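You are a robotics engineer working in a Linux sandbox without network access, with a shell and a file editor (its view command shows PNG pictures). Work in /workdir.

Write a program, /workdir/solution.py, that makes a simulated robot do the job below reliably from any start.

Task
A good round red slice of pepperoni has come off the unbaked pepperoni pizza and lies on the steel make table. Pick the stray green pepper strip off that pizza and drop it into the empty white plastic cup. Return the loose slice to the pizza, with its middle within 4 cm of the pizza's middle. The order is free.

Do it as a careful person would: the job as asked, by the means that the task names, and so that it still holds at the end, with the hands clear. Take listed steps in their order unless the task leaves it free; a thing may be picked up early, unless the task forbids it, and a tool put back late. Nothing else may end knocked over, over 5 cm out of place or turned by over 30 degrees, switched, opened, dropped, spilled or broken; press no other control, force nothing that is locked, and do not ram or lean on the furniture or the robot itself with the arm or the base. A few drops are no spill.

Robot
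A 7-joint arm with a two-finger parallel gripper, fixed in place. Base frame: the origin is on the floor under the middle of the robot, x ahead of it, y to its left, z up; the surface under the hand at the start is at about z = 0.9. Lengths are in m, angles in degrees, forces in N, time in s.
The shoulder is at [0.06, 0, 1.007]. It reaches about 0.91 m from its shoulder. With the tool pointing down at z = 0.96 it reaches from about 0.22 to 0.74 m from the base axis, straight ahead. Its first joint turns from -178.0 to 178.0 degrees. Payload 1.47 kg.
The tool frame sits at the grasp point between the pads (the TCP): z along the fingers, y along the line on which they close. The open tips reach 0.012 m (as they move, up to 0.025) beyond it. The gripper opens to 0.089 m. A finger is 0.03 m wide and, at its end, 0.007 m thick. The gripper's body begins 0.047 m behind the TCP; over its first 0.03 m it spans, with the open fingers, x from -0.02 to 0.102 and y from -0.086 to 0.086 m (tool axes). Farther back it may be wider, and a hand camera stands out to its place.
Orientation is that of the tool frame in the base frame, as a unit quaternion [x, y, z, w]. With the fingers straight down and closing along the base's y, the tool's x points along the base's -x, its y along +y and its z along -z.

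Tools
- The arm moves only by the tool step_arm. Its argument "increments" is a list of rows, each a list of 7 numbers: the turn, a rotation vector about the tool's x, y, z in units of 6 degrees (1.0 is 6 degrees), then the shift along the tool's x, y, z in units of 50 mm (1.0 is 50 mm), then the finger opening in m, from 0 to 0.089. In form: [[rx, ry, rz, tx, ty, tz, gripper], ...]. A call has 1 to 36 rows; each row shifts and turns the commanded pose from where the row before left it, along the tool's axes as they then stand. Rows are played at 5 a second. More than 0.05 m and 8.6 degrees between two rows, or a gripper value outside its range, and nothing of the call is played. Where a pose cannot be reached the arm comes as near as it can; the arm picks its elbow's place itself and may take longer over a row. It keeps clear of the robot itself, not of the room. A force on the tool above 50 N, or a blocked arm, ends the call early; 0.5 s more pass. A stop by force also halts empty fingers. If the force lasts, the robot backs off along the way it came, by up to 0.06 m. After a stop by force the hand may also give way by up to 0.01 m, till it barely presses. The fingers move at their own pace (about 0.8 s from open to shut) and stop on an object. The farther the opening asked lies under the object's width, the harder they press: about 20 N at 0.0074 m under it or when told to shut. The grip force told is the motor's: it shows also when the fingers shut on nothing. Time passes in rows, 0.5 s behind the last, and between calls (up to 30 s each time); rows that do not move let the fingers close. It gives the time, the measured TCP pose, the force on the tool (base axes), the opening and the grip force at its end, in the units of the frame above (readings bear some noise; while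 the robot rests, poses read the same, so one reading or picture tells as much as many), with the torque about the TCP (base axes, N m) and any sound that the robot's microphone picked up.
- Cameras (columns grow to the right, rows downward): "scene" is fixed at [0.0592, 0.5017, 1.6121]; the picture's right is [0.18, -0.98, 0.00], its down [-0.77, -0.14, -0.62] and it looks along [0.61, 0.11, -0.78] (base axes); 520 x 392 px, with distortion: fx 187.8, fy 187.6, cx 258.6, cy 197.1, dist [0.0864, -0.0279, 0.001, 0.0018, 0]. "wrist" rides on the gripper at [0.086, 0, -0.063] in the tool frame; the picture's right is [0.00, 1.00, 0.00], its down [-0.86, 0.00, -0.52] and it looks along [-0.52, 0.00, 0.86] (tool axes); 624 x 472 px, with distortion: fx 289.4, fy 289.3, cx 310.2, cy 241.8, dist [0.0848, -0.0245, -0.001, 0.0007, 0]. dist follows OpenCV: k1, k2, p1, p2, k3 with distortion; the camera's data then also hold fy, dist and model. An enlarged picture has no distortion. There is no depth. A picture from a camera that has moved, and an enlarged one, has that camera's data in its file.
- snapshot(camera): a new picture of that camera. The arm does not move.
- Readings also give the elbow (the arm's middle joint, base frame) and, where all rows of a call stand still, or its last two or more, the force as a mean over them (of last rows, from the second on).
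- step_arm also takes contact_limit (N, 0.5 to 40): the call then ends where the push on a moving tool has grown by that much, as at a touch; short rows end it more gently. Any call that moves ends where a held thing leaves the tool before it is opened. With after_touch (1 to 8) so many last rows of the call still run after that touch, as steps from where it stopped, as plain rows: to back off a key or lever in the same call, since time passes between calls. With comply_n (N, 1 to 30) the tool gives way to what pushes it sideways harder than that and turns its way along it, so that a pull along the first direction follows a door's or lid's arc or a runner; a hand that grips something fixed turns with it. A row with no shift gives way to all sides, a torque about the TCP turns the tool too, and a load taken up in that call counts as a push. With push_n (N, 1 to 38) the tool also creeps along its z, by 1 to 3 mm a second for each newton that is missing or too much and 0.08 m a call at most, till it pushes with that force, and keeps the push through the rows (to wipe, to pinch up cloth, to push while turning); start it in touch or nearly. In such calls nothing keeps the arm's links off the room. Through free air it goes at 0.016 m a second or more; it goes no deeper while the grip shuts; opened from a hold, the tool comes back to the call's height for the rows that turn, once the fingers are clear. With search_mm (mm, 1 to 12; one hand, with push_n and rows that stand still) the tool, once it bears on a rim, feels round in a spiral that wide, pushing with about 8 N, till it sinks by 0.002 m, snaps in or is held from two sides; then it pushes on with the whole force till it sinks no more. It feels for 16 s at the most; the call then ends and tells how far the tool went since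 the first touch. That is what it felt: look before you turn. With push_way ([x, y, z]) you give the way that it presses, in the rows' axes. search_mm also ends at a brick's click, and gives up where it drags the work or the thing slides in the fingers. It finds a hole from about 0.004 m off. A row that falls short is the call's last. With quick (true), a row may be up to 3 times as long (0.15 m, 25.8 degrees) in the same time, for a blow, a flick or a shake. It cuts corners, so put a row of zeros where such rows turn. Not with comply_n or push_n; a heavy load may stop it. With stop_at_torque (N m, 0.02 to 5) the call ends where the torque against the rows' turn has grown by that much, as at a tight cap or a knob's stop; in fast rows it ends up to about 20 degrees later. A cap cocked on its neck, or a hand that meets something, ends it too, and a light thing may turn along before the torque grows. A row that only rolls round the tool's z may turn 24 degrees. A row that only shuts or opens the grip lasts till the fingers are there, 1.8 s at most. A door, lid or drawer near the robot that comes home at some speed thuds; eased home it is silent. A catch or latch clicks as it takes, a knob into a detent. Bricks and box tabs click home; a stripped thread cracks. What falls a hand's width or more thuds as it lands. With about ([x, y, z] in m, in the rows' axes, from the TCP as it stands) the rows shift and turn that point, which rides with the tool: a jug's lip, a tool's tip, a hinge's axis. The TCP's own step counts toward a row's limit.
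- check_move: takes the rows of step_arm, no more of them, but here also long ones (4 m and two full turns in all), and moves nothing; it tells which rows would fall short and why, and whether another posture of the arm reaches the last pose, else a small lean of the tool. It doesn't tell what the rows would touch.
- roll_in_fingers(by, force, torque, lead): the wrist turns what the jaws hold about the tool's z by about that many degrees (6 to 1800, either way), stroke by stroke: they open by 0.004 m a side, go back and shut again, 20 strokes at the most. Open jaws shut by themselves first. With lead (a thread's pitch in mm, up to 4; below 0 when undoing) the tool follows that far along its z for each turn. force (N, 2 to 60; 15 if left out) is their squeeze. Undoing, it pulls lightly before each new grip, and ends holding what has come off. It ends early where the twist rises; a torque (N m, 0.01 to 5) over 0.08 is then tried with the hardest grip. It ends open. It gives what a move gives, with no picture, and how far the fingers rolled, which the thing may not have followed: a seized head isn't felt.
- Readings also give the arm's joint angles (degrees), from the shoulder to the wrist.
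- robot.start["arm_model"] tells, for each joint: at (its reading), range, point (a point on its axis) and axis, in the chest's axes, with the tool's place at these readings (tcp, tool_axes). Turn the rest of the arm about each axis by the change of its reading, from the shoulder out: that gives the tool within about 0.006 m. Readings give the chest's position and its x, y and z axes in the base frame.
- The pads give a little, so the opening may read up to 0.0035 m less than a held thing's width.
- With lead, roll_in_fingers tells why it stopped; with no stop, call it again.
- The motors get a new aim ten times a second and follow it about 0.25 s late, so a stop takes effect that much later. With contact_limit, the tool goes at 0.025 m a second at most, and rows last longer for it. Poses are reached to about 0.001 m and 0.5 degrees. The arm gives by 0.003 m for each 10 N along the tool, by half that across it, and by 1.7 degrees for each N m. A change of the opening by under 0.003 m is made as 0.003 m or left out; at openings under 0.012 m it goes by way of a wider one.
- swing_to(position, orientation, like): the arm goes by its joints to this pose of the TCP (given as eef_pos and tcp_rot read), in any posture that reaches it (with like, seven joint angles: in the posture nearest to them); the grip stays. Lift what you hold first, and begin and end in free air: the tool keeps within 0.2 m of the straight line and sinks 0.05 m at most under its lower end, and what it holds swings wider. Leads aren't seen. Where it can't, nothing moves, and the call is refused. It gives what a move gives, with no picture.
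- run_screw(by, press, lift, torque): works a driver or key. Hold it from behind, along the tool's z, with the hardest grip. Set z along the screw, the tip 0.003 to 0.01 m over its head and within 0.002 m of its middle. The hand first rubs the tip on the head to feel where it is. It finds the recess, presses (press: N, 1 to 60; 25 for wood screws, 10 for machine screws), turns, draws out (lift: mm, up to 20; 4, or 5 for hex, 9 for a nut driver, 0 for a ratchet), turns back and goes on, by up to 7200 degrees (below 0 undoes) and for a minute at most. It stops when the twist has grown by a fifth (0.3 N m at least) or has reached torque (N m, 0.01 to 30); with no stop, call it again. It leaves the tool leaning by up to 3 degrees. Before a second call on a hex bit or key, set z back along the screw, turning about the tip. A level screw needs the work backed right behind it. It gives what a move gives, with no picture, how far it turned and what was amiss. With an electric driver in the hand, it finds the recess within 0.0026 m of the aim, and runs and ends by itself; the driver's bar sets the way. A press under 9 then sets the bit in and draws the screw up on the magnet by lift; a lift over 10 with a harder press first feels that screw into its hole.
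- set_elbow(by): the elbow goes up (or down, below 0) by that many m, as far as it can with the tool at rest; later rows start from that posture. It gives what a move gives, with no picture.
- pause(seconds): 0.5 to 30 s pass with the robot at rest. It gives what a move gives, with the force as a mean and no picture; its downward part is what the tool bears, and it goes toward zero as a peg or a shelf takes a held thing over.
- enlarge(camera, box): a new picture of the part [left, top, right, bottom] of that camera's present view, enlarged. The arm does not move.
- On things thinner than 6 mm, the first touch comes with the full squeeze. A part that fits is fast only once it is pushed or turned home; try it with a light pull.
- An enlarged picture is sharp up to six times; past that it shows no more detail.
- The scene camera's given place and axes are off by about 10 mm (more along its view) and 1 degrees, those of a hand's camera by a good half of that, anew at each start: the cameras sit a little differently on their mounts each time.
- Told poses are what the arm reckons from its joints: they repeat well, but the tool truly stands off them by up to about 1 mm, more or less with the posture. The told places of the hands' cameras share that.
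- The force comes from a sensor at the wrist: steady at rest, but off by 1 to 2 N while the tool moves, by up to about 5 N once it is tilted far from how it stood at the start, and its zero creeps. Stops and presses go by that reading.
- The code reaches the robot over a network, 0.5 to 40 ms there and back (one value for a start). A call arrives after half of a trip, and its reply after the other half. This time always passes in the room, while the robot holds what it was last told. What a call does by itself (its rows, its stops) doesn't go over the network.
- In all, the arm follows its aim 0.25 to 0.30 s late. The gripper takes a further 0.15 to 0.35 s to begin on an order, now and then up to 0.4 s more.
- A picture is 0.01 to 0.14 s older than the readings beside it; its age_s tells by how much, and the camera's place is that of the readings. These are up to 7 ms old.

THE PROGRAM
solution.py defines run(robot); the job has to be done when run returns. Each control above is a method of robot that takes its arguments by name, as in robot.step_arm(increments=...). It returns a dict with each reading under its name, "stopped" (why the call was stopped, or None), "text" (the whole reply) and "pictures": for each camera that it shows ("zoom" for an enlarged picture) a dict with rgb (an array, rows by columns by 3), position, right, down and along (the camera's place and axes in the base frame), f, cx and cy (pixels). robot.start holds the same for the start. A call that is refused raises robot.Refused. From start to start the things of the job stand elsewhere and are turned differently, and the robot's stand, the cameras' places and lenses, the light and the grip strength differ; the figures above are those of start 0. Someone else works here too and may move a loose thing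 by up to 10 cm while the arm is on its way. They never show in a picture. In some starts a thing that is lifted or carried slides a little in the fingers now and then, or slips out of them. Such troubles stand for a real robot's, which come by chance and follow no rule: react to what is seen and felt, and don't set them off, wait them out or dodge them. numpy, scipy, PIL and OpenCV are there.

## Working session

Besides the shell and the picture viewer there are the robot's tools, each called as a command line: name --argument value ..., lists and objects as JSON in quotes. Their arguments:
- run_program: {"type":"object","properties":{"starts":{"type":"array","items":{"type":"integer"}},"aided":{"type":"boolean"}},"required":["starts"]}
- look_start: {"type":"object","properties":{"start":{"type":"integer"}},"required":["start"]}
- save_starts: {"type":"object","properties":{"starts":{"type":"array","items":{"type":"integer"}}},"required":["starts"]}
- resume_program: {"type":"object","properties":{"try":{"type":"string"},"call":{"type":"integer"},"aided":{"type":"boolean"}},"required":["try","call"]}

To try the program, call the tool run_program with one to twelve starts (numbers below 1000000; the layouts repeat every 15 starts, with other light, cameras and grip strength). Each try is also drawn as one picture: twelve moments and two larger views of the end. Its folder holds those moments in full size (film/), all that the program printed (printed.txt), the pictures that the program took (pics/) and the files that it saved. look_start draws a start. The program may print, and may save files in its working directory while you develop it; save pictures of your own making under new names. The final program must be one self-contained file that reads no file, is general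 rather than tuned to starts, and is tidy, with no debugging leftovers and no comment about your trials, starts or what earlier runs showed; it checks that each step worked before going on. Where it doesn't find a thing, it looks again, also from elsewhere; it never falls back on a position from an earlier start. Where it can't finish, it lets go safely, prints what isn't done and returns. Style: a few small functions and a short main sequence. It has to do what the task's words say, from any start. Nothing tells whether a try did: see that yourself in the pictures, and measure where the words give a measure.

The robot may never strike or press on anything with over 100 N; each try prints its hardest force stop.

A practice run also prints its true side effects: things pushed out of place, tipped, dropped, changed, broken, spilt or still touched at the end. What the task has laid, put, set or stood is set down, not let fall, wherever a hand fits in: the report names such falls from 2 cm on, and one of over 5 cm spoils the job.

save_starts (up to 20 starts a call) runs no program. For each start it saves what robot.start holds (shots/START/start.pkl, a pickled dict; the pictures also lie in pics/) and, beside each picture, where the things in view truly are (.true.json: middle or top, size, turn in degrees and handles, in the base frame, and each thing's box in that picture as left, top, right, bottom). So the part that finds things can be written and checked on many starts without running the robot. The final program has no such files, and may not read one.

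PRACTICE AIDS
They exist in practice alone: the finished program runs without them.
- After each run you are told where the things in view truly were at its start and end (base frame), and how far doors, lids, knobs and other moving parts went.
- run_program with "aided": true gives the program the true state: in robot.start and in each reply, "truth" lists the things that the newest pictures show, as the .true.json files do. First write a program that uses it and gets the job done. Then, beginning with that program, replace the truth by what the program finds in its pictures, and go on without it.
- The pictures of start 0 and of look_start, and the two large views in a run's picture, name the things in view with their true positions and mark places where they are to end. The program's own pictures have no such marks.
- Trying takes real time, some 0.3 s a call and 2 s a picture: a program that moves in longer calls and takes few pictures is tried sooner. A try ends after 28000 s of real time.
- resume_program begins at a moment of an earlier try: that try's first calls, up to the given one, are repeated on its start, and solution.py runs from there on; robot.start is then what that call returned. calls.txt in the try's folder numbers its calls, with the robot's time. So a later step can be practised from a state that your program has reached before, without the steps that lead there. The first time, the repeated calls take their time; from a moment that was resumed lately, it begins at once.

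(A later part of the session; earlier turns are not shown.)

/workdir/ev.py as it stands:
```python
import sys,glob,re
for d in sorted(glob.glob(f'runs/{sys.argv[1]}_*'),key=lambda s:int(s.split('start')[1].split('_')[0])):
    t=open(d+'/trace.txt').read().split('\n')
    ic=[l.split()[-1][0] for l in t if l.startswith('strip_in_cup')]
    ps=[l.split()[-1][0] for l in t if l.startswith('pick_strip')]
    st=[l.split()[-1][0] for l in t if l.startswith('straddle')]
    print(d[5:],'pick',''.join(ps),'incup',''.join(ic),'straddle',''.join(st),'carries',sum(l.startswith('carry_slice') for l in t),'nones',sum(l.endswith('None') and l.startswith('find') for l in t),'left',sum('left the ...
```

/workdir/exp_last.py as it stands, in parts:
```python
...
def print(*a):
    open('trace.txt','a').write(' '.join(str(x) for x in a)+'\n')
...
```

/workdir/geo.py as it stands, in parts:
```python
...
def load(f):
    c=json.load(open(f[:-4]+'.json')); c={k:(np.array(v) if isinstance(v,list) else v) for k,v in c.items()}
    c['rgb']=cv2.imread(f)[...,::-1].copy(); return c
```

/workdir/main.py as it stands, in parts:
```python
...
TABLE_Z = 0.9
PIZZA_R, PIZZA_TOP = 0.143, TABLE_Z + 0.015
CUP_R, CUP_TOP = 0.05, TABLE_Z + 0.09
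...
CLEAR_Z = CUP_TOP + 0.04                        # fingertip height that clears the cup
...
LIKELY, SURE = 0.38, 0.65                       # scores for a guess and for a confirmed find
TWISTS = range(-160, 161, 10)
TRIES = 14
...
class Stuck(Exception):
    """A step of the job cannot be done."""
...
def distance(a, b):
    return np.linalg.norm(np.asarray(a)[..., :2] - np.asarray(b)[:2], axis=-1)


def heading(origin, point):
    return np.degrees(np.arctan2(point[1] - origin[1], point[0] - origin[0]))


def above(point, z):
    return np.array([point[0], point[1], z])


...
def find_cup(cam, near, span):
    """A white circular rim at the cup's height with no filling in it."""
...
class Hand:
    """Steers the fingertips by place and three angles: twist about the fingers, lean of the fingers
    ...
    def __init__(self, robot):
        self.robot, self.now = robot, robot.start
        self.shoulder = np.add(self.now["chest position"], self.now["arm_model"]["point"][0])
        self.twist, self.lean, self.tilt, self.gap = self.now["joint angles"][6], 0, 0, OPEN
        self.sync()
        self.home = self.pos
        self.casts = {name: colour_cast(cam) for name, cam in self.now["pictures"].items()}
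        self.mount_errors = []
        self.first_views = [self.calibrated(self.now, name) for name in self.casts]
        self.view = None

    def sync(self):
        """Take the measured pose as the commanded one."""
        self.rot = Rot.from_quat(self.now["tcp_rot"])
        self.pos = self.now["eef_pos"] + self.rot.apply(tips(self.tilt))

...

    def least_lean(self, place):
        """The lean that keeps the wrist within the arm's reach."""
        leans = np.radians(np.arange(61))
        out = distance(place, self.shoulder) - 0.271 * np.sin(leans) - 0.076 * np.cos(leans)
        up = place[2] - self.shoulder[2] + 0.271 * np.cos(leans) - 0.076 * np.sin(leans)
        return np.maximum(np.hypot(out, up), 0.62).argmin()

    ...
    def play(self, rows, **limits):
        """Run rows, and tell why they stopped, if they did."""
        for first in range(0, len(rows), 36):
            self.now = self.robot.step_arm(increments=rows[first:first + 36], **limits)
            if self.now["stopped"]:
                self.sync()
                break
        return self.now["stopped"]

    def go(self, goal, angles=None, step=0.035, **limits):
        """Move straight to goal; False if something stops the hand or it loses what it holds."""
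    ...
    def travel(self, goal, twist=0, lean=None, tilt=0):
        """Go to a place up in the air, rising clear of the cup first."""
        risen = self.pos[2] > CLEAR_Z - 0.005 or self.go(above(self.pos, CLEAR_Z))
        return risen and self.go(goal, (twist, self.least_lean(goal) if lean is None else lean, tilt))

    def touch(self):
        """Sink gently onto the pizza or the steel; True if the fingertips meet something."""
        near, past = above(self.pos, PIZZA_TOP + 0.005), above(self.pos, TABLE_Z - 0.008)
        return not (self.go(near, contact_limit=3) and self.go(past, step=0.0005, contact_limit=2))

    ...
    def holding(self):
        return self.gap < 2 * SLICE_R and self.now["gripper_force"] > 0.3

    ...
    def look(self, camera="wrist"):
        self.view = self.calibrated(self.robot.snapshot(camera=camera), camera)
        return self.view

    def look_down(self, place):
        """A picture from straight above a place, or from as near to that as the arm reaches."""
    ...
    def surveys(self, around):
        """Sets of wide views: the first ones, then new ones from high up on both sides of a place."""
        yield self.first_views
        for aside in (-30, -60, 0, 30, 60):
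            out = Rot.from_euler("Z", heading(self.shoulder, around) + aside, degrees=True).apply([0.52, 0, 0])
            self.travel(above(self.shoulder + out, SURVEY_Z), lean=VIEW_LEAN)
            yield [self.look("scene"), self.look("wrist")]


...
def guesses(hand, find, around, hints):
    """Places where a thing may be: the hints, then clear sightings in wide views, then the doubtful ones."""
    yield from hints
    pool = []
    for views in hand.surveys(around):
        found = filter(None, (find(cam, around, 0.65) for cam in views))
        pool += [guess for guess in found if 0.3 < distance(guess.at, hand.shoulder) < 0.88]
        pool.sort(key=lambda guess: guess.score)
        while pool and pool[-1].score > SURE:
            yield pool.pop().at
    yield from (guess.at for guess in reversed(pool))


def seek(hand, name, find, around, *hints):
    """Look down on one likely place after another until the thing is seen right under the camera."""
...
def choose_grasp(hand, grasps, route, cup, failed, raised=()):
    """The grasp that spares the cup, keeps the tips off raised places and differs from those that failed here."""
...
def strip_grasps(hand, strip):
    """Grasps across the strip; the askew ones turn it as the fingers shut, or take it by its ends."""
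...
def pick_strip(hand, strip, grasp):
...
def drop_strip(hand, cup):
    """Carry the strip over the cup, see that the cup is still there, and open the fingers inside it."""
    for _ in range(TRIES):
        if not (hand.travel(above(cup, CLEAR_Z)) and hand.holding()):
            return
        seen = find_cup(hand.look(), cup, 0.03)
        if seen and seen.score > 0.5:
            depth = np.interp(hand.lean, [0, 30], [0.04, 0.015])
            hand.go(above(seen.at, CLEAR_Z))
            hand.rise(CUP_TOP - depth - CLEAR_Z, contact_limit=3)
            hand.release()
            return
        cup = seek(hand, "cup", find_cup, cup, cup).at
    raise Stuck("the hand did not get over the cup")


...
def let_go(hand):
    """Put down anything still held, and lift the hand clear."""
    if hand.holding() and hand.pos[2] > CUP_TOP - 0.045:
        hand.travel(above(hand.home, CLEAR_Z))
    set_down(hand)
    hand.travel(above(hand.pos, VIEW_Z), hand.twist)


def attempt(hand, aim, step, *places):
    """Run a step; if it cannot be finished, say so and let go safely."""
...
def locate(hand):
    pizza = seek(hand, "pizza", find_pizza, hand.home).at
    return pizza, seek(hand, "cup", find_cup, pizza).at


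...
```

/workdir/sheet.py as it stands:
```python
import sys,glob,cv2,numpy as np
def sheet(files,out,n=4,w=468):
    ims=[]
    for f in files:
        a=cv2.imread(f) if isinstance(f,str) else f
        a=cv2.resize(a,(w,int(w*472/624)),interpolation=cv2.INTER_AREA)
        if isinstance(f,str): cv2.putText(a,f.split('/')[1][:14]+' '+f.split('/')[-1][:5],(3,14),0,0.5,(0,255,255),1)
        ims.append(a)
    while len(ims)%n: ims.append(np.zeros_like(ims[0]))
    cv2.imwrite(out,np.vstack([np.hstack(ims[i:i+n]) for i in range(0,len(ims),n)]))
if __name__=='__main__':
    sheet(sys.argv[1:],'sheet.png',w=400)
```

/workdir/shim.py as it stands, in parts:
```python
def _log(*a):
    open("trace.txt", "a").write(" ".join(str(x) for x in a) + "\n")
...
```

run_program --starts '[43,18,116]'

```text
start 43: the program ran to its end; ended at 30 s after 32 calls; force stops 0; side effects: none; picture: runs/027_start43/film.png
truly, at the start (base frame, m): green pepper strip middle [0.157, 0.515, 0.916], turned -51.0 degrees; cheese cup middle [0.496, 0.482, 0.945], turned 25.0 degrees; pepperoni slice middle [0.323, 0.247, 0.901], turned -28.0 degrees; unbaked pepperoni pizza middle [0.16, 0.589, 0.909], turned 20.0 degrees
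truly, at the end (base frame, m): green pepper strip middle [0.157, 0.515, 0.916], turned -51.0 degrees; cheese cup middle [0.496, 0.482, 0.945], turned 25.0 degrees; pepperoni slice middle [0.323, 0.247, 0.901], turned -28.0 degrees; unbaked pepperoni pizza middle [0.16, 0.589, 0.909], turned 20.0 degrees
truly, parts that move: infrared thermometer button slides from 0 (shut) to 2 (open) mm: -0 at the start, -0 to -0 on the way, -0 at the end; make table right drawer slides from 0 (shut) to 343 (open) mm: 0 at the start, 0 to 0 on the way, 0 at the end; takeaway wing box lid turns from 0 (shut) to 150 (open) degrees: -0 at the start, -0 to -0 on the way, -0 at the end

start 18: the program ran to its end; ended at 37 s after 41 calls; force stops 0; side effects: none; picture: runs/027_start18/film.png
truly, at the start (base frame, m): green pepper strip middle [0.175, 0.497, 0.916], turned -51.0 degrees; cheese cup middle [0.576, 0.483, 0.945], turned -178.0 degrees; pepperoni slice middle [0.399, 0.405, 0.901], turned -38.0 degrees; unbaked pepperoni pizza middle [0.178, 0.571, 0.909], turned 20.0 degrees
truly, at the end (base frame, m): green pepper strip middle [0.175, 0.497, 0.916], turned -51.0 degrees; cheese cup middle [0.576, 0.483, 0.945], turned -178.0 degrees; pepperoni slice middle [0.399, 0.405, 0.901], turned -38.0 degrees; unbaked pepperoni pizza middle [0.178, 0.571, 0.909], turned 20.0 degrees
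truly, parts that move: takeaway wing box lid turns from 0 (shut) to 150 (open) degrees: -0 at the start, -0 to -0 on the way, -0 at the end; infrared thermometer button slides from 0 (shut) to 2 (open) mm: -0 at the start, -0 to -0 on the way, -0 at the end; make table right drawer slides from 0 (shut) to 343 (open) mm: 0 at the start, 0 to 0 on the way, 0 at the end

start 116: the program ran to its end; ended at 37 s after 32 calls; force stops 0; side effects: none; picture: runs/027_start116/film.png
truly, at the start (base frame, m): green pepper strip middle [0.167, 0.365, 0.916], turned -51.0 degrees; cheese cup middle [0.396, 0.273, 0.945], turned -152.0 degrees; pepperoni slice middle [0.525, 0.165, 0.901], turned -160.0 degrees; unbaked pepperoni pizza middle [0.17, 0.439, 0.909], turned 20.0 degrees; pizza screen middle [0.17, 0.439, 0.902], turned -45.0 degrees
truly, at the end (base frame, m): cheese cup middle [0.396, 0.273, 0.945], turned -152.0 degrees; pepperoni slice middle [0.525, 0.165, 0.901], turned -160.0 degrees; unbaked pepperoni pizza middle [0.17, 0.439, 0.909], turned 20.0 degrees
truly, parts that move: make table right drawer slides from 0 (shut) to 343 (open) mm: 0 at the start, 0 to 0 on the way, 0 at the end; infrared thermometer button slides from 0 (shut) to 2 (open) mm: -0 at the start, -0 to -0 on the way, -0 at the end; takeaway wing box lid turns from 0 (shut) to 150 (open) degrees: -0 at the start, -0 to -0 on the way, -0 at the end
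```

```bash
cd /workdir && for s in 43 18 116; do echo == $s; grep -E "^WIDE|^  t" runs/027_start$s/trace.txt | sed "s/, 0.9[0-9]*\]/]/g; s/ y[-0-9]*//g; s/WIDE //; s/find_//; s/ g88.*Fz//; s/ g89.*Fz//; s/'//g" | tr '\n' ' ' | sed 's/  t\([0-9]\)/\n t\1/g' ; echo; done; python3 sheet.py $(ls runs/027_start43/pics/*.png | sed -n 4,15p)
```

```text
== 43

 t4 n17 [0.1596, 0.5592, 1.1002] tw0 l31-0.1  g [None, [0.165, 0.589] s0.73] g [[-0.434, 0.645] s0.63, [0.69, 0.42] s0.55] g [None, [0.161, 0.517] s1.00] bare_slice [[0.327, 0.261] s1.00, [0.327, 0.25] s1.00] 
 t8 n9 [0.3953, 0.3968, 1.2301] tw0 l31-0.4  g [None, [0.173, 0.576] s0.77] g [[0.512, 0.505] s0.69, [0.5, 0.479] s1.14] g [None, [0.163, 0.511] s1.00] bare_slice [[0.327, 0.261] s1.00, [0.324, 0.244] s0.79] 
 t10 n8 [0.5489, 0.1756, 1.2297] tw0 l31-0.3  g [None, None] g [[0.51, 0.502] s0.68, [0.502, 0.473] s0.93] g [None, None] bare_slice [[0.327, 0.261] s1.00, [0.324, 0.244] s0.91] 
 t15 n15 [0.1514, 0.5116, 1.2296] tw0 l31-0.9  g [None, [0.166, 0.582] s0.97] g [[0.512, 0.502] s0.64, [0.493, 0.479] s0.78] g [None, [0.16, 0.509] s1.00] bare_slice [[0.327, 0.261] s1.00, None] 
 t18 n8 [-0.1163, 0.4888, 1.2296] tw0 l31-0.8  g [None, [0.161, 0.582] s0.91] g [[0.51, 0.502] s0.68, [-0.102, 0.373] s0.39] g [None, [0.159, 0.508] s1.00] bare_slice [[0.327, 0.261] s1.00, [0.145, 0.488] s0.43] 
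 t21 n8 [-0.1901, 0.437, 1.23] tw0 l31-0.2  g [None, [0.158, 0.579] s0.63] g [[0.51, 0.502] s0.68, [-0.063, 0.561] s0.41] g [None, [0.161, 0.508] s1.00] bare_slice [[0.326, 0.261] s1.00, [0.086, 0.255] s0.62] home pizza [None, [0.164, 0.589] s0.72] 
 t23 n23 [-0.1872, 0.4374, 1.23] tw0 l31-0.1  home pizza [None, [0.159, 0.579] s0.63] 
 t26 n8 [0.073, 0.5046, 1.2298] tw0 l31-0.7  home pizza [None, [0.164, 0.581] s1.03] 
 t28 n15 [-0.1184, 0.3961, 1.2298] tw0 l31-0.4  home pizza [None, [0.161, 0.579] s0.85] 
 t29 n8 [-0.118, 0.3964, 1.2298] tw0 l31-0.3  home pizza [None, [0.161, 0.579] s0.84] 
 t30 n8 [-0.118, 0.3964, 1.2298] tw0 l31-0.3  home pizza [None, [0.161, 0.579] s0.84] 
== 18

 t6 n26 [0.5087, 0.2615, 1.2294] tw0 l31-0.3  
 t9 n8 [0.5797, 0.0018, 1.23] tw0 l31-0.5  
 t12 n15 [0.3191, 0.4509, 1.2297] tw0 l31-0.3  
 t15 n7 [0.174, 0.5377, 1.0994] tw0 l310.0  g [None, [0.179, 0.566] s0.63] g [[-0.229, 0.474] s0.79, [0.72, 0.377] s0.61] g [None, [0.174, 0.494] s1.00] bare_slice [[0.414, 0.441] s1.00, [0.4, 0.404] s1.00] 
 t18 n9 [0.4063, 0.3874, 1.2299] tw0 l31-0.7  g [None, [0.186, 0.561] s0.81] g [[0.176, 0.07] s0.72, [0.579, 0.48] s0.92] g [None, None] bare_slice [[0.414, 0.441] s1.00, [0.4, 0.404] s0.82] 
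 t21 n8 [0.5542, 0.1629, 1.23] tw0 l31-0.7  g [None, None] g [[0.176, 0.068] s0.73, [0.579, 0.477] s0.90] g [None, None] bare_slice [[0.415, 0.441] s1.00, [0.4, 0.402] s0.96] 
 t25 n15 [0.1658, 0.5088, 1.2301] tw0 l31-0.3  g [None, [0.181, 0.568] s0.92] g [[0.176, 0.07] s0.73, [0.502, 0.489] s0.51] g [None, [0.175, 0.496] s1.00] bare_slice [[0.415, 0.441] s1.00, [0.397, 0.404] s1.00] 
 t28 n8 [-0.1024, 0.4939, 1.23] tw0 l310.1  g [None, [0.172, 0.566] s0.93] g [[0.176, 0.07] s0.73, [-0.077, 0.293] s0.40] g [None, [0.172, 0.494] s1.00] bare_slice [[0.415, 0.442] s1.00, [0.395, 0.402] s0.68] 
 t31 n8 [-0.3092, 0.3589, 1.2304] tw0 l310.6  g [None, None] g [[-0.178, 0.182] s0.81, [-0.221, 0.667] s0.41] g [None, None] bare_slice [[0.415, 0.442] s1.00, None] home pizza [None, [0.179, 0.566] s0.63] 
 t33 n25 [-0.2975, 0.3573, 1.2304] tw0 l310.7  home pizza [None, None] 
 t34 n8 [-0.2938, 0.3596, 1.2306] tw0 l310.7  home pizza [None, None] 
 t35 n15 [-0.294, 0.3595, 1.2306] tw0 l310.5  home pizza [None, None] 
 t36 n8 [-0.2939, 0.3594, 1.2306] tw0 l310.5  home pizza [None, None] 
 t37 n8 [-0.2939, 0.3595, 1.2306] tw0 l310.6  home pizza [None, None] 
== 116

 t4 n17 [0.1653, 0.4126, 1.099] tw0 l310.3  g [None, [0.171, 0.442] s0.97] g [[0.101, 0.159] s0.63, [0.179, 0.697] s0.58] g [None, [0.167, 0.368] s1.00] bare_slice [[0.541, 0.192] s1.00, [-0.019, 0.41] s0.51] 
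 t8 n9 [0.4255, 0.3703, 1.2298] tw0 l310.4  g [None, [0.176, 0.436] s0.76] g [[0.419, 0.311] s0.64, [0.39, 0.274] s0.85] g [None, None] bare_slice [[0.541, 0.192] s1.00, [0.526, 0.166] s0.89] 
 t10 n8 [0.5621, 0.138, 1.2303] tw0 l310.3  g [None, None] g [[0.416, 0.311] s0.67, [0.411, 0.274] s0.55] g [None, None] bare_slice [[0.541, 0.193] s1.00, [0.526, 0.164] s0.76] 
 t14 n15 [0.1904, 0.5025, 1.2307] tw0 l310.4  g [None, [0.176, 0.442] s0.86] g [[0.417, 0.31] s0.66, None] g [None, [0.169, 0.367] s1.00] bare_slice [[0.541, 0.192] s1.00, [0.524, 0.169] s0.96] 
 t17 n8 [-0.0781, 0.5015, 1.2307] tw0 l310.3  g [None, [0.168, 0.444] s0.87] g [[0.416, 0.313] s0.66, [0.131, 0.663] s0.39] g [None, None] bare_slice [[0.541, 0.192] s1.00, [0.031, 0.333] s0.47] 
 t20 n8 [-0.1754, 0.4438, 1.23] tw0 l310.3  g [None, [0.165, 0.444] s0.57] g [[-0.093, 0.098] s0.68, [-0.137, 0.36] s0.46] g [None, None] bare_slice [[0.541, 0.193] s1.00, [0.07, 0.252] s0.45] home pizza [None, [0.173, 0.442] s0.97] 
 t25 n19 [0.4726, 0.3116, 1.2301] tw0 l310.4  home pizza [None, [0.179, 0.429] s0.70] 
 t28 n8 [0.5825, 0.0666, 1.2307] tw0 l310.3  home pizza [None, None] 
 t32 n15 [0.2551, 0.4694, 1.2302] tw0 l310.2  home pizza [None, [0.175, 0.44] s0.80] 
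 t35 n8 [-0.0131, 0.4981, 1.2308] tw0 l310.3  home pizza [None, [0.169, 0.442] s0.90] 
 t37 n8 [-0.1464, 0.4382, 1.2308] tw0 l310.3  home pizza [None, [0.166, 0.442] s0.75] 
```

View /workdir/sheet.png

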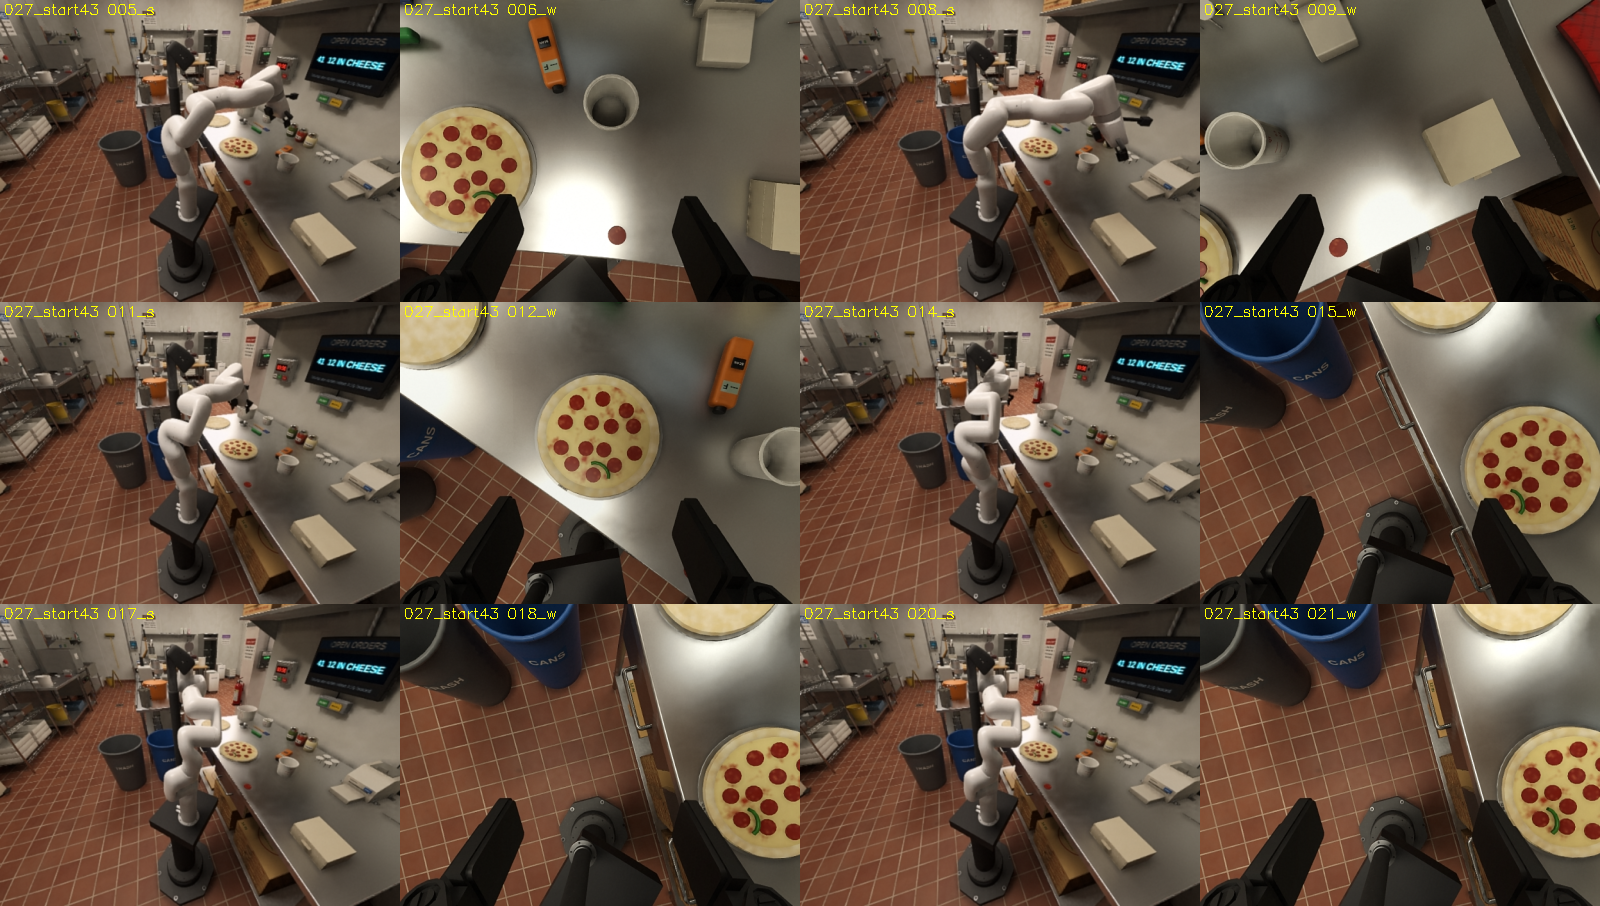

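```bash
cd /workdir && sed -n 14,30p runs/027_start43/calls.txt; cat main.py > solution.py; cat >> solution.py <<'E'

def run(robot):
    import pickle
    s = robot.start
    print({k: v for k, v in s.items() if k not in ("pictures", "arm_model")})
    r = robot.step_arm(increments=[[0, 0, 0, 0, -0.7, 0, 0.089]] * 8)
    print(r["stopped"], r["text"])
    r = robot.step_arm(increments=[[0, 0, 0, 0, 0.7, 0, 0.089]] * 8)
    print(r["stopped"], r["text"])
    r = robot.step_arm(increments=[[0, 0, 0, 0, 0.7, 0, 0.089]] * 8)
    print(r["stopped"], r["text"])
E
```

```text
14 18.1 s snapshot
15 21.2 s step_arm
16 21.3 s snapshot
17 21.3 s snapshot
18 23.0 s step_arm
19 23.0 s snapshot
20 23.1 s snapshot
21 25.5 s step_arm
22 25.5 s snapshot
23 25.6 s snapshot
24 27.8 s step_arm
25 27.8 s snapshot
26 27.9 s snapshot
27 28.9 s step_arm
28 28.9 s snapshot
29 28.9 s snapshot
30 29.9 s step_arm
```

resume_program --try "027_start43" --call 15

```text
start 43: the program ran to its end; ended at 26 s after 3 calls; force stops 0; side effects: none; picture: runs/028_start43/film.png
truly, at the start (base frame, m): green pepper strip middle [0.157, 0.515, 0.916], turned -51.0 degrees; cheese cup middle [0.496, 0.482, 0.945], turned 25.0 degrees; pepperoni slice middle [0.323, 0.247, 0.901], turned -28.0 degrees; unbaked pepperoni pizza middle [0.16, 0.589, 0.909], turned 20.0 degrees
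truly, at the end (base frame, m): green pepper strip middle [0.157, 0.515, 0.916], turned -51.0 degrees; cheese cup middle [0.496, 0.482, 0.945], turned 25.0 degrees; pepperoni slice middle [0.323, 0.247, 0.901], turned -28.0 degrees; unbaked pepperoni pizza middle [0.16, 0.589, 0.909], turned 20.0 degrees; pizza screen middle [0.16, 0.589, 0.902], turned -45.0 degrees; infrared thermometer button middle [0.478, 0.686, 0.935], slid to -0.0 (shut 0.0, open 0.002); infrared thermometer middle [0.47, 0.667, 0.916], turned 155.0 degrees
truly, parts that move: infrared thermometer button slides from 0 (shut) to 2 (open) mm: -0 at the start, -0 to -0 on the way, -0 at the end; make table right drawer slides from 0 (shut) to 343 (open) mm: 0 at the start, 0 to 0 on the way, 0 at the end; takeaway wing box lid turns from 0 (shut) to 150 (open) degrees: -0 at the start, -0 to -0 on the way, -0 at the end
ow: [0.1121, -0.002, 1.2999]\nout of reach, approached as far as the arm can: row 3 (row 3: the arm would meet the robot's body; short by 0.011 m and 1.0 degrees)\njoints allow a turn about the tool's z of: [20.0, -190.0]\nchest position: [0.0001, -0.0002, 1.007]\nchest axes: [[1.0, 0.0, 0.0], [0.0, 1.0, 0.0], [0.0, 0.0, 1.0]]", 'clock': 21.2, 'eef_pos': [-0.1839, 0.4261, 1.2508], 'tcp_rot': [0.484, 0.834, 0.133, -0.232], 'force': [0.1, -1.9, -0.2], 'moment': [0.25, 0.03, -0.05], 'finger_gap': 0.0887, 'gripper_force': 0.0, 'joint angles': [152.3, -18.3, -25.1, 98.6, -11.7, 67.2, 8.1], 'elbow': [0.1121, -0.002, 1.2999], 'out of reach, approached as far as the arm can': "row 3 (row 3: the arm would meet the robot's body; short by 0.011 m and 1.0 degrees)", "joints allow a turn about the tool's z of": [20.0, -190.0], 'chest position': [0.0001, -0.0002, 1.007], 'chest axes': [[1.0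, 0.0, 0.0], [0.0, 1.0, 0.0], [0.0, 0.0, 1.0]]}
None clock: 22.0
eef_pos: [-0.1836, 0.4266, 1.2508]
tcp_rot: [0.484, 0.833, 0.132, -0.232]
force: [0.3, -1.6, -0.1]
moment: [0.2, 0.06, -0.03]
finger_gap: 0.0887
gripper_force: 0.0
joint angles: [152.3, -18.2, -25.1, 98.6, -11.6, 67.2, 8.0]
elbow: [0.1121, -0.002, 1.2999]
out of reach, approached as far as the arm can: row 1 (row 1: the arm would meet the robot's body; short by 0.035 m and 0.0 degrees)
joints allow a turn about the tool's z of: [20.0, -190.0]
chest position: [0.0001, -0.0002, 1.007]
chest axes: [[1.0, 0.0, 0.0], [0.0, 1.0, 0.0], [0.0, 0.0, 1.0]]
None clock: 24.2
eef_pos: [0.0598, 0.5655, 1.2514]
tcp_rot: [0.484, 0.834, 0.133, -0.232]
force: [0.1, -1.2, 0.2]
moment: [0.14, 0.02, -0.03]
finger_gap: 0.0887
gripper_force: 0.0
joint angles: [143.7, 6.5, -66.7, 76.9, 26.7, 77.3, -42.0]
elbow: [0.045, 0.071, 1.296]
joints allow a turn about the tool's z of: [200.0, -130.0]
chest position: [0.0001, -0.0002, 1.007]
chest axes: [[1.0, 0.0, 0.0], [0.0, 1.0, 0.0], [0.0, 0.0, 1.0]]
None clock: 26.1
eef_pos: [0.1853, 0.6362, 1.2507]
tcp_rot: [0.484, 0.833, 0.134, -0.233]
force: [0.0, -1.5, -0.6]
moment: [0.23, 0.03, -0.04]
finger_gap: 0.0887
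gripper_force: 0.1
joint angles: [78.3, 42.6, -45.3, 19.3, 61.5, 103.0, -46.9]
elbow: [0.1421, 0.2131, 1.1979]
out of reach, approached as far as the arm can: row 5 (row 5: the arm is stretched; short by 0.031 m and 0.0 degrees)
joints allow a turn about the tool's z of: [220.0, -130.0]
chest position: [0.0001, -0.0002, 1.007]
chest axes: [[1.0, -0.0001, 0.0], [0.0001, 1.0, 0.0], [0.0, 0.0, 1.0]]
```

```bash
cd /workdir && cat runs/028*/printed.txt | cut -c1-1500
```

```text
{'stopped': None, 'text': "clock: 21.2\neef_pos: [-0.1839, 0.4261, 1.2508]\ntcp_rot: [0.484, 0.834, 0.133, -0.232]\nforce: [0.1, -1.9, -0.2]\nmoment: [0.25, 0.03, -0.05]\nfinger_gap: 0.0887\ngripper_force: 0.0\njoint angles: [152.3, -18.3, -25.1, 98.6, -11.7, 67.2, 8.1]\nelbow: [0.1121, -0.002, 1.2999]\nout of reach, approached as far as the arm can: row 3 (row 3: the arm would meet the robot's body; short by 0.011 m and 1.0 degrees)\njoints allow a turn about the tool's z of: [20.0, -190.0]\nchest position: [0.0001, -0.0002, 1.007]\nchest axes: [[1.0, 0.0, 0.0], [0.0, 1.0, 0.0], [0.0, 0.0, 1.0]]", 'clock': 21.2, 'eef_pos': [-0.1839, 0.4261, 1.2508], 'tcp_rot': [0.484, 0.834, 0.133, -0.232], 'force': [0.1, -1.9, -0.2], 'moment': [0.25, 0.03, -0.05], 'finger_gap': 0.0887, 'gripper_force': 0.0, 'joint angles': [152.3, -18.3, -25.1, 98.6, -11.7, 67.2, 8.1], 'elbow': [0.1121, -0.002, 1.2999], 'out of reach, approached as far as the arm can': "row 3 (row 3: the arm would meet the robot's body; short by 0.011 m and 1.0 degrees)", "joints allow a turn about the tool's z of": [20.0, -190.0], 'chest position': [0.0001, -0.0002, 1.007], 'chest axes': [[1.0, 0.0, 0.0], [0.0, 1.0, 0.0], [0.0, 0.0, 1.0]]}
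None clock: 22.0
eef_pos: [-0.1836, 0.4266, 1.2508]
tcp_rot: [0.484, 0.833, 0.132, -0.232]
force: [0.3, -1.6, -0.1]
moment: [0.2, 0.06, -0.03]
finger_gap: 0.0887
gripper_force: 0.0
joint angles: [152.3, -18.2, -25.1, 98.6, -11.6, 67.2, 8.0]
elbow: [0.1121, -0.002, 1.2999]
out of reach, approached as far as the arm can: row 1 (row 1: the arm would meet the robot's body; short by 0.035 m and 0.0 degrees)
joints allow a turn about the tool's z of: [20.0, -190.0]
chest position: [0.0001, -0.0002, 1.007]
chest axes: [[1.0, 0.0, 0.0], [0.0, 1.0, 0.0], [0.0, 0.0, 1.0]]
None clock: 24.2
eef_pos: [0.0598, 0.5655, 1.2514]
tcp_rot: [0.484, 0.834, 0.133, -0.232]
force: [0.1, -1.2, 0.2]
moment: [0.14, 0.02, -0.03]
finger_gap: 0.0887
gripper_force: 0.0
joint angles: [143.7, 6.5, -66.7, 76.9, 26.7, 77.3, -42.0]
elbow: [0.045, 0.071, 1.296]
joints allow a turn about the tool's z of: [200.0, -130.0]
chest position: [0.0001, -0.0002, 1.007]
chest axes: [[1.0, 0.0, 0.0], [0.0, 1.0, 0.0], [0.0, 0.0, 1.0]]
None clock: 26.1
eef_pos: [0.1853, 0.6362, 1.2507]
tcp_rot: [0.484, 0.833, 0.134, -0.233]
force: [0.0, -1.5, -0.6]
moment: [0.23, 0.03, -0.04]
finger_gap: 0.0887
gripper_force: 0.1
joint angles: [78.3, 42.6, -45.3, 19.3, 61.5, 103.0, -46.9]
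elbow: [0.1421, 0.2131, 1.1979]
out of reach, approached as far as the arm can: row 5 (row 5: the arm is stretched; short by 0.031 m and 0.0 degrees)
joints allow a turn about the tool's z of: [220.0, -130.0]
chest position: [0.0001, -0.0002, 1.007]
chest axes: [[1.0, -0.0001, 0.0], [0.0001, 1.0, 0.0], [0.0, 0.0, 1.0]]
```

```bash
cd /workdir && python3 - <<'E'
s=open('main.py').read()
def rep(a,b):
    global s
    assert s.count(a)==1,a
    s=s.replace(a,b)
rep('''        """Run rows, and tell why they stopped, if they did."""
''','''        """Run rows, and tell why they ended early, if they did."""
''')
rep('''            if self.now["stopped"]:
                self.sync()
                break
        return self.now["stopped"]
''','''            if self.now["stopped"] or "out of reach" in self.now["text"]:
                self.sync()
                return self.now["stopped"] or "out of reach"
        return None
''')
rep('''        for aside in (-30, -60, 0, 30, 60):
            out = Rot.from_euler("Z", heading(self.shoulder, around) + aside, degrees=True).apply([0.52, 0, 0])
''','''        for bearing in np.clip(heading(self.shoulder, around) + np.array([-30, 0, -60, 30]), -FRONT, FRONT):
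            out = Rot.from_euler("Z", bearing, degrees=True).apply([0.52, 0, 0])
''')
rep('''TWISTS = range''','''FRONT = 100                                     # the arm is free to swing this far to either side
TWISTS = range''')
rep('''        found = filter(None, (find(cam, around, 0.65) for cam in views))
        pool += [guess for guess in found if 0.3 < distance(guess.at, hand.shoulder) < 0.88]
''','''        found = [find(cam, around, 0.65) for cam in views]
        pool += [guess for guess in found if guess and hand.reaches(guess.at)]
''')
rep('''    def least_lean(self, place):''','''    def reaches(self, place):
        return 0.27 < distance(place, self.shoulder) < 0.88 and abs(heading(self.shoulder, place)) < FRONT

    def least_lean(self, place):''')
rep('''        if not (hand.travel(above(cup, CLEAR_Z)) and hand.holding()):
            return
        seen = find_cup(hand.look(), cup, 0.03)
        if seen and seen.score > 0.5:
            depth = np.interp(hand.lean, [0, 30], [0.04, 0.015])
            hand.go(above(seen.at, CLEAR_Z))
''','''        hand.travel(above(cup, CLEAR_Z))
        if not hand.holding():
            return
        seen = find_cup(hand.look(), cup, 0.03)
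        if seen and seen.score > 0.5 and hand.go(above(seen.at, CLEAR_Z)):
            depth = np.interp(hand.lean, [0, 30], [0.04, 0.015])
''')
rep('''        self.home = self.pos
''','''        self.home = self.last_touch = self.pos
''')
rep('''        near, past = above(self.pos, PIZZA_TOP + 0.005), above(self.pos, TABLE_Z - 0.008)
''','''        self.last_touch = self.pos
        near, past = above(self.pos, PIZZA_TOP + 0.005), above(self.pos, TABLE_Z - 0.008)
''')
rep('''    """Put down anything still held, and lift the hand clear."""
    if hand.holding() and hand.pos[2] > CUP_TOP - 0.045:
        hand.travel(above(hand.home, CLEAR_Z))
''','''    """Put anything still held back where it was taken from, and lift the hand clear."""
    if hand.holding():
        hand.travel(above(hand.last_touch, CLEAR_Z))
''')
open('main.py','w').write(s)
E
cat > force_misc.py <<'E'

def run(robot):
    hand = Hand(robot)
    pizza, cup = locate(hand)
    _log("POLE")
    hand.look_down(np.array([-0.4, 0.3, 0.9]))
    hand.look_down(np.array([-0.45, 0.1, 0.9]))
    _log("BACK")
    def bad(hand, pizza):
        strip = seek(hand, "pepper strip", find_strip, pizza, pizza)
        pick_strip(hand, strip, choose_grasp(hand, strip_grasps(hand, strip), [strip.at] * 2, cup, []))
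        hand.travel(above(cup, CLEAR_Z))
        raise Stuck("test")
    attempt(hand, "test", bad, pizza)
    _log("STALE")
    moved = attempt(hand, "strip", bin_strip, pizza + [0.08, 0.05, 0], cup + [-0.06, 0.08, 0])
    attempt(hand, "slice", return_slice, pizza + [0.07, -0.07, 0], moved)
E
cat main.py shim.py force_misc.py > solution.py && python3 -c "import solution"
```

```text
(no output)
```

run_program --starts '[43,18]'

```text
start 43: the program ran to its end; ended at 200 s after 113 calls; force stops 0; side effects: none; picture: runs/029_start43/film.png
truly, at the start (base frame, m): green pepper strip middle [0.157, 0.515, 0.916], turned -51.0 degrees; cheese cup middle [0.496, 0.482, 0.945], turned 25.0 degrees; pepperoni slice middle [0.323, 0.247, 0.901], turned -28.0 degrees; unbaked pepperoni pizza middle [0.16, 0.589, 0.909], turned 20.0 degrees
truly, at the end (base frame, m): cheese cup middle [0.549, 0.552, 0.945], turned 27.0 degrees; pepperoni slice middle [0.161, 0.584, 0.916], turned 11.0 degrees; unbaked pepperoni pizza middle [0.158, 0.587, 0.909], turned 19.0 degrees; pizza screen middle [0.16, 0.589, 0.902], turned -45.0 degrees; make table right drawer middle [0.29, 0.432, 0.764], slid to 0.0 (shut 0.0, open 0.343); infrared thermometer middle [0.47, 0.667, 0.916], turned 155.0 degrees; infrared thermometer button middle [0.478, 0.686, 0.935], slid to -0.0 (shut 0.0, open 0.002)
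truly, parts that move: infrared thermometer button slides from 0 (shut) to 2 (open) mm: -0 at the start, -0 to -0 on the way, -0 at the end; make table right drawer slides from 0 (shut) to 343 (open) mm: 0 at the start, 0 to 0 on the way, 0 at the end; ticket print button slides from 0 (shut) to 2 (open) mm: -0 at the start, -0 to -0 on the way, -0 at the end; make table left drawer slides from 0 (shut) to 343 (open) mm: 0 at the start, 0 to 0 on the way, 0 at the end; pizza box lid turns from 0 (shut) to 115 (open) degrees: -0 at the start, -0 to -0 on the way, -0 at the end; order recall button slides from 0 (shut) to 2 (open) mm: -0 at the start, -0 to -0 on the way, -0 at the end; ticket printer lid turns from 0 (shut) to 88 (open) degrees: -0 at the start, -0 to -0 on the way, -0 at the end; takeaway wing box lid turns from 0 (shut) to 150 (open) degrees: -0 at the start, -0 to -0 on the way, -0 at the end
Not done: test (test).

start 18: the program ran to its end; ended at 156 s after 95 calls; force stops 0; side effects: none; picture: runs/029_start18/film.png
truly, at the start (base frame, m): green pepper strip middle [0.175, 0.497, 0.916], turned -51.0 degrees; cheese cup middle [0.576, 0.483, 0.945], turned -178.0 degrees; pepperoni slice middle [0.399, 0.405, 0.901], turned -38.0 degrees; unbaked pepperoni pizza middle [0.178, 0.571, 0.909], turned 20.0 degrees
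truly, at the end (base frame, m): cheese cup middle [0.576, 0.483, 0.945], turned -178.0 degrees; pepperoni slice middle [0.179, 0.568, 0.915], turned -1.0 degrees; unbaked pepperoni pizza middle [0.178, 0.571, 0.909], turned 20.0 degrees; pizza screen middle [0.178, 0.571, 0.902], turned -45.0 degrees; infrared thermometer middle [0.487, 0.649, 0.916], turned 155.0 degrees; infrared thermometer button middle [0.496, 0.668, 0.935], slid to -0.0 (shut 0.0, open 0.002); make table right drawer middle [0.326, 0.397, 0.764], slid to 0.0 (shut 0.0, open 0.343)
truly, parts that move: takeaway wing box lid turns from 0 (shut) to 150 (open) degrees: -0 at the start, -0 to -0 on the way, -0 at the end; infrared thermometer button slides from 0 (shut) to 2 (open) mm: -0 at the start, -0 to -0 on the way, -0 at the end; make table right drawer slides from 0 (shut) to 343 (open) mm: 0 at the start, 0 to 0 on the way, 0 at the end; ticket print button slides from 0 (shut) to 2 (open) mm: -0 at the start, -0 to -0 on the way, -0 at the end; ticket printer lid turns from 0 (shut) to 88 (open) degrees: -0 at the start, -0 to -0 on the way, -0 at the end; order recall button slides from 0 (shut) to 2 (open) mm: -0 at the start, -0 to -0 on the way, -0 at the end; make table left drawer slides from 0 (shut) to 343 (open) mm: 0 at the start, 0 to 0 on the way, 0 at the end; pizza box lid turns from 0 (shut) to 115 (open) degrees: -0 at the start, -0 to -0 on the way, -0 at the end
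Not done: test (test).
```

```bash
cd /workdir && python3 ev.py 029; sed -n '1,/strip_in_cup/p' runs/029_start43/trace.txt | cut -c1-120; grep -c "out of reach" runs/029*/trace.txt; sed -n '1,/BACK/p' runs/029_start18/trace.txt | cut -c1-120
```

```text
029_start18 pick TT incup T straddle TTT carries 1 nones 8 left 0 Not done: test (test).
029_start43 pick TTT incup FT straddle TTTT carries 1 nones 6 left 0 Not done: test (test).
find_pizza  None
find_pizza  [0.164, 0.589, 0.915] s0.72 y0
  t5 n17 [0.16, 0.5594, 1.1006] tw0 l31 g88.7/89.0 f0.0 Fz-0.2 
find_pizza  [0.165, 0.586, 0.915] s0.88 y0
seek pizza [0.165, 0.586, 0.915] s0.88 y0
find_cup  [-0.435, 0.645, 0.99] s0.63 y0
find_cup  [0.69, 0.42, 0.99] s0.56 y0
  t9 n9 [0.3954, 0.3973, 1.2296] tw0 l31 g88.7/89.0 f0.2 Fz-0.2 
find_cup  [0.51, 0.505, 0.99] s0.69 y0
find_cup  [0.502, 0.477, 0.99] s1.15 y0
  t11 n5 [0.4816, 0.454, 1.1006] tw0 l31 g88.7/89.0 f0.1 Fz-0.1 
find_cup  [0.498, 0.481, 0.99] s0.92 y0
seek cup [0.498, 0.481, 0.99] s0.92 y0
POLE
  t18 n25 [-0.1115, 0.3366, 1.1001] tw0 l31 g88.7/89.0 f0.1 Fz-0.1 out of reach
  t19 n12 [-0.1116, 0.3366, 1.1002] tw0 l31 g88.7/89.0 f0.1 Fz-0.2 out of reach
BACK
  t22 n10 [0.1588, 0.5567, 1.0994] tw0 l31 g88.7/89.0 f0.0 Fz0.1 
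find_strip  [0.158, 0.512, 0.915] s1.00 y128
  t23 n3 [0.1514, 0.4823, 1.099] tw0 l31 g88.7/89.0 f0.0 Fz-0.3 
find_strip  [0.159, 0.51, 0.915] s1.00 y128
seek pepper strip [0.159, 0.51, 0.915] s1.00 y128
choose_grasp  tw-49 ti0 sh0 g36
  t25 n9 [0.1575, 0.5101, 1.0286] tw-49 l0 g88.7/89.0 f0.0 Fz-0.6 
  t27 n1 [0.1575, 0.51, 1.0287] tw-49 l0 g35.7/36.0 f0.0 Fz-0.2 
  t32 n3 [0.1574, 0.5105, 0.9339] tw-49 l0 g35.7/36.0 f0.1 Fz0.1 
find_strip  [0.157, 0.513, 0.915] s1.00 y128
  t32 n1 [0.1558, 0.5132, 0.9338] tw-49 l0 g35.7/36.0 f0.1 Fz0.0 
  t34 n1 [0.1557, 0.5128, 0.9189] tw-49 l0 g35.7/36.0 f0.1 Fz0.0 
  t36 n57 [0.1558, 0.5127, 0.9153] tw-49 l0 g35.7/36.0 f0.3 Fz0.5 stopped in row 10: the force on the tool
straddle  True
  t37 n1 [0.1559, 0.5127, 0.9164] tw-49 l0 g35.7/36.0 f0.0 Fz0.0 
  t39 n1 [0.1558, 0.5128, 0.9167] tw-49 l0 g16.5/13.3 f6.7 Fz-0.1 
  t40 n3 [0.1556, 0.5128, 0.9369] tw-49 l0 g16.5/13.3 f6.6 Fz0.0 
pick_strip  True
  t41 n3 [0.1551, 0.5129, 1.03] tw-49 l0 g16.5/13.3 f7.5 Fz0.0 
  t44 n13 [0.453, 0.4843, 1.0287] tw0 l6 g12.8/13.3 f0.1 Fz0.0 stopped in row 12: the held thing left t
  t45 n1 [0.453, 0.4844, 1.029] tw0 l6 g24.9/24.8 f0.1 Fz0.0 
  t46 n3 [0.4521, 0.4846, 1.0994] tw0 l8 g24.9/24.8 f0.2 Fz0.0 
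STALE
  t49 n8 [0.2368, 0.6073, 1.1008] tw0 l31 g24.9/24.8 f0.1 Fz-0.5 
  t50 n1 [0.2363, 0.6077, 1.1011] tw0 l31 g88.7/89.0 f0.1 Fz-0.1 
find_strip  None
find_strip  None
find_strip  [0.161, 0.518, 0.915] s1.00 y128
  t52 n5 [0.1551, 0.4886, 1.1012] tw0 l31 g88.7/89.0 f0.1 Fz-0.3 
find_strip  None
  t55 n10 [0.4344, 0.3605, 1.2298] tw0 l31 g88.7/89.0 f0.1 Fz-0.5 
find_strip  None
find_strip  [0.385, 0.492, 0.9] s1.00 y109
  t57 n6 [0.37, 0.4663, 1.1002] tw0 l31 g88.7/89.0 f0.0 Fz-0.2 
find_strip  [0.38, 0.498, 0.9] s1.00 y108
seek pepper strip [0.38, 0.498, 0.9] s1.00 y108
choose_grasp  tw159 ti0 sh12 g54
  t63 n26 [0.3791, 0.4858, 1.0303] tw159 l0 g88.7/89.0 f0.1 Fz-0.1 
  t64 n1 [0.379, 0.4858, 1.0303] tw159 l0 g53.9/54.0 f0.0 Fz-0.1 
  t70 n4 [0.3788, 0.4862, 0.92] tw159 l0 g53.9/54.0 f0.1 Fz-0.1 
find_strip  [0.382, 0.504, 0.9] s1.00 y108
  t70 n1 [0.3803, 0.4924, 0.9196] tw159 l0 g53.9/54.0 f0.0 Fz0.0 
  t71 n1 [0.3803, 0.4924, 0.92] tw159 l0 g53.9/54.0 f0.0 Fz0.0 
  t82 n57 [0.3798, 0.4927, 0.8984] tw159 l0 g53.9/54.0 f0.2 Fz0.3 stopped in row 10: the force on the tool
straddle  True
  t82 n1 [0.3795, 0.4925, 0.9022] tw159 l0 g53.9/54.0 f0.0 Fz0.0 
  t84 n1 [0.3793, 0.4928, 0.9023] tw159 l0 g16.8/13.3 f9.0 Fz0.9 
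  t85 n3 [0.38, 0.4929, 0.9222] tw159 l0 g16.8/13.3 f8.4 Fz-0.2 
pick_strip  True
  t86 n4 [0.3801, 0.4926, 1.0307] tw159 l0 g16.8/13.3 f8.5 Fz-0.4 
  t92 n26 [0.4384, 0.5608, 1.0297] tw0 l10 g16.5/13.3 f7.6 Fz-0.3 
find_cup  [0.425, 0.568, 0.99] s0.66 y0
  t93 n1 [0.4253, 0.5681, 1.0299] tw0 l10 g16.5/13.3 f7.3 Fz-0.2 
  t96 n3 [0.4248, 0.5685, 0.9584] tw0 l10 g16.5/13.3 f7.6 Fz0.0 
  t98 n1 [0.4249, 0.5684, 0.9581] tw0 l10 g28.7/28.5 f0.0 Fz-0.2 
  t99 n3 [0.4251, 0.5677, 1.0298] tw0 l10 g28.7/28.5 f0.1 Fz0.0 
  t100 n4 [0.4222, 0.5357, 1.0998] tw0 l31 g28.7/28.5 f0.0 Fz-0.3 
  t102 n1 [0.4215, 0.5368, 1.0999] tw0 l31 g88.7/89.0 f0.0 Fz-0.3 
find_cup  [0.549, 0.55, 0.99] s1.03 y0
  t104 n4 [0.5296, 0.5273, 1.1004] tw0 l31 g88.7/89.0 f0.1 Fz-0.5 
find_cup  [0.551, 0.549, 0.99] s0.89 y0
seek cup [0.551, 0.549, 0.99] s0.89 y0
strip_in_cup  False
runs/029_start18/trace.txt:2
runs/029_start43/trace.txt:2
find_pizza  None
find_pizza  [0.179, 0.566, 0.915] s0.63 y0
  t6 n26 [0.5097, 0.2611, 1.2301] tw0 l31 g88.7/89.0 f0.0 Fz-0.3 
find_pizza  None
find_pizza  None
  t9 n8 [0.3184, 0.4519, 1.2299] tw0 l31 g88.7/89.0 f0.0 Fz-0.2 
find_pizza  None
find_pizza  [0.181, 0.567, 0.915] s0.92 y0
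  t11 n7 [0.1743, 0.5368, 1.0997] tw0 l31 g88.7/89.0 f0.1 Fz0.1 
find_pizza  [0.18, 0.57, 0.915] s0.92 y0
seek pizza [0.18, 0.57, 0.915] s0.92 y0
find_cup  [-0.229, 0.473, 0.99] s0.79 y0
find_cup  [0.721, 0.377, 0.99] s0.61 y0
  t14 n9 [0.4064, 0.3872, 1.2296] tw0 l31 g88.7/89.0 f0.0 Fz-0.7 
find_cup  [0.177, 0.069, 0.99] s0.72 y0
find_cup  [0.577, 0.48, 0.99] s0.89 y0
  t17 n6 [0.5544, 0.4603, 1.099] tw0 l31 g88.7/89.0 f0.0 Fz-0.7 
find_cup  [0.577, 0.483, 0.99] s0.90 y0
seek cup [0.577, 0.483, 0.99] s0.90 y0
POLE
  t24 n28 [-0.1101, 0.3332, 1.1] tw0 l31 g88.7/89.0 f0.0 Fz0.5 out of reach
  t24 n12 [-0.1103, 0.3333, 1.1] tw0 l31 g88.7/89.0 f0.0 Fz0.5 out of reach
BACK
```

```bash
cd /workdir && python3 - <<'E'
import glob,json,numpy as np
from sheet import sheet
out=[]
for d in ['runs/029_start43']+sorted(glob.glob('runs/023_*')):
    for f in sorted(glob.glob(d+'/pics/*wrist.png')):
        c=json.load(open(f[:-4]+'.json'))
        if 1.09<c['position'][2]<1.19 and abs(c['along'][2])<0.99: out.append(f)
print(out); sheet(out[:16],'sheet.png',w=400)
E
```

```text
['runs/029_start43/pics/065_wrist.png', 'runs/029_start43/pics/096_wrist.png', 'runs/023_start32/pics/028_wrist.png', 'runs/023_start33/pics/026_wrist.png', 'runs/023_start34/pics/026_wrist.png', 'runs/023_start35/pics/026_wrist.png', 'runs/023_start36/pics/026_wrist.png', 'runs/023_start37/pics/027_wrist.png', 'runs/023_start38/pics/026_wrist.png', 'runs/023_start39/pics/052_wrist.png', 'runs/023_start41/pics/027_wrist.png', 'runs/023_start42/pics/027_wrist.png', 'runs/023_start43/pics/085_wrist.png']
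```

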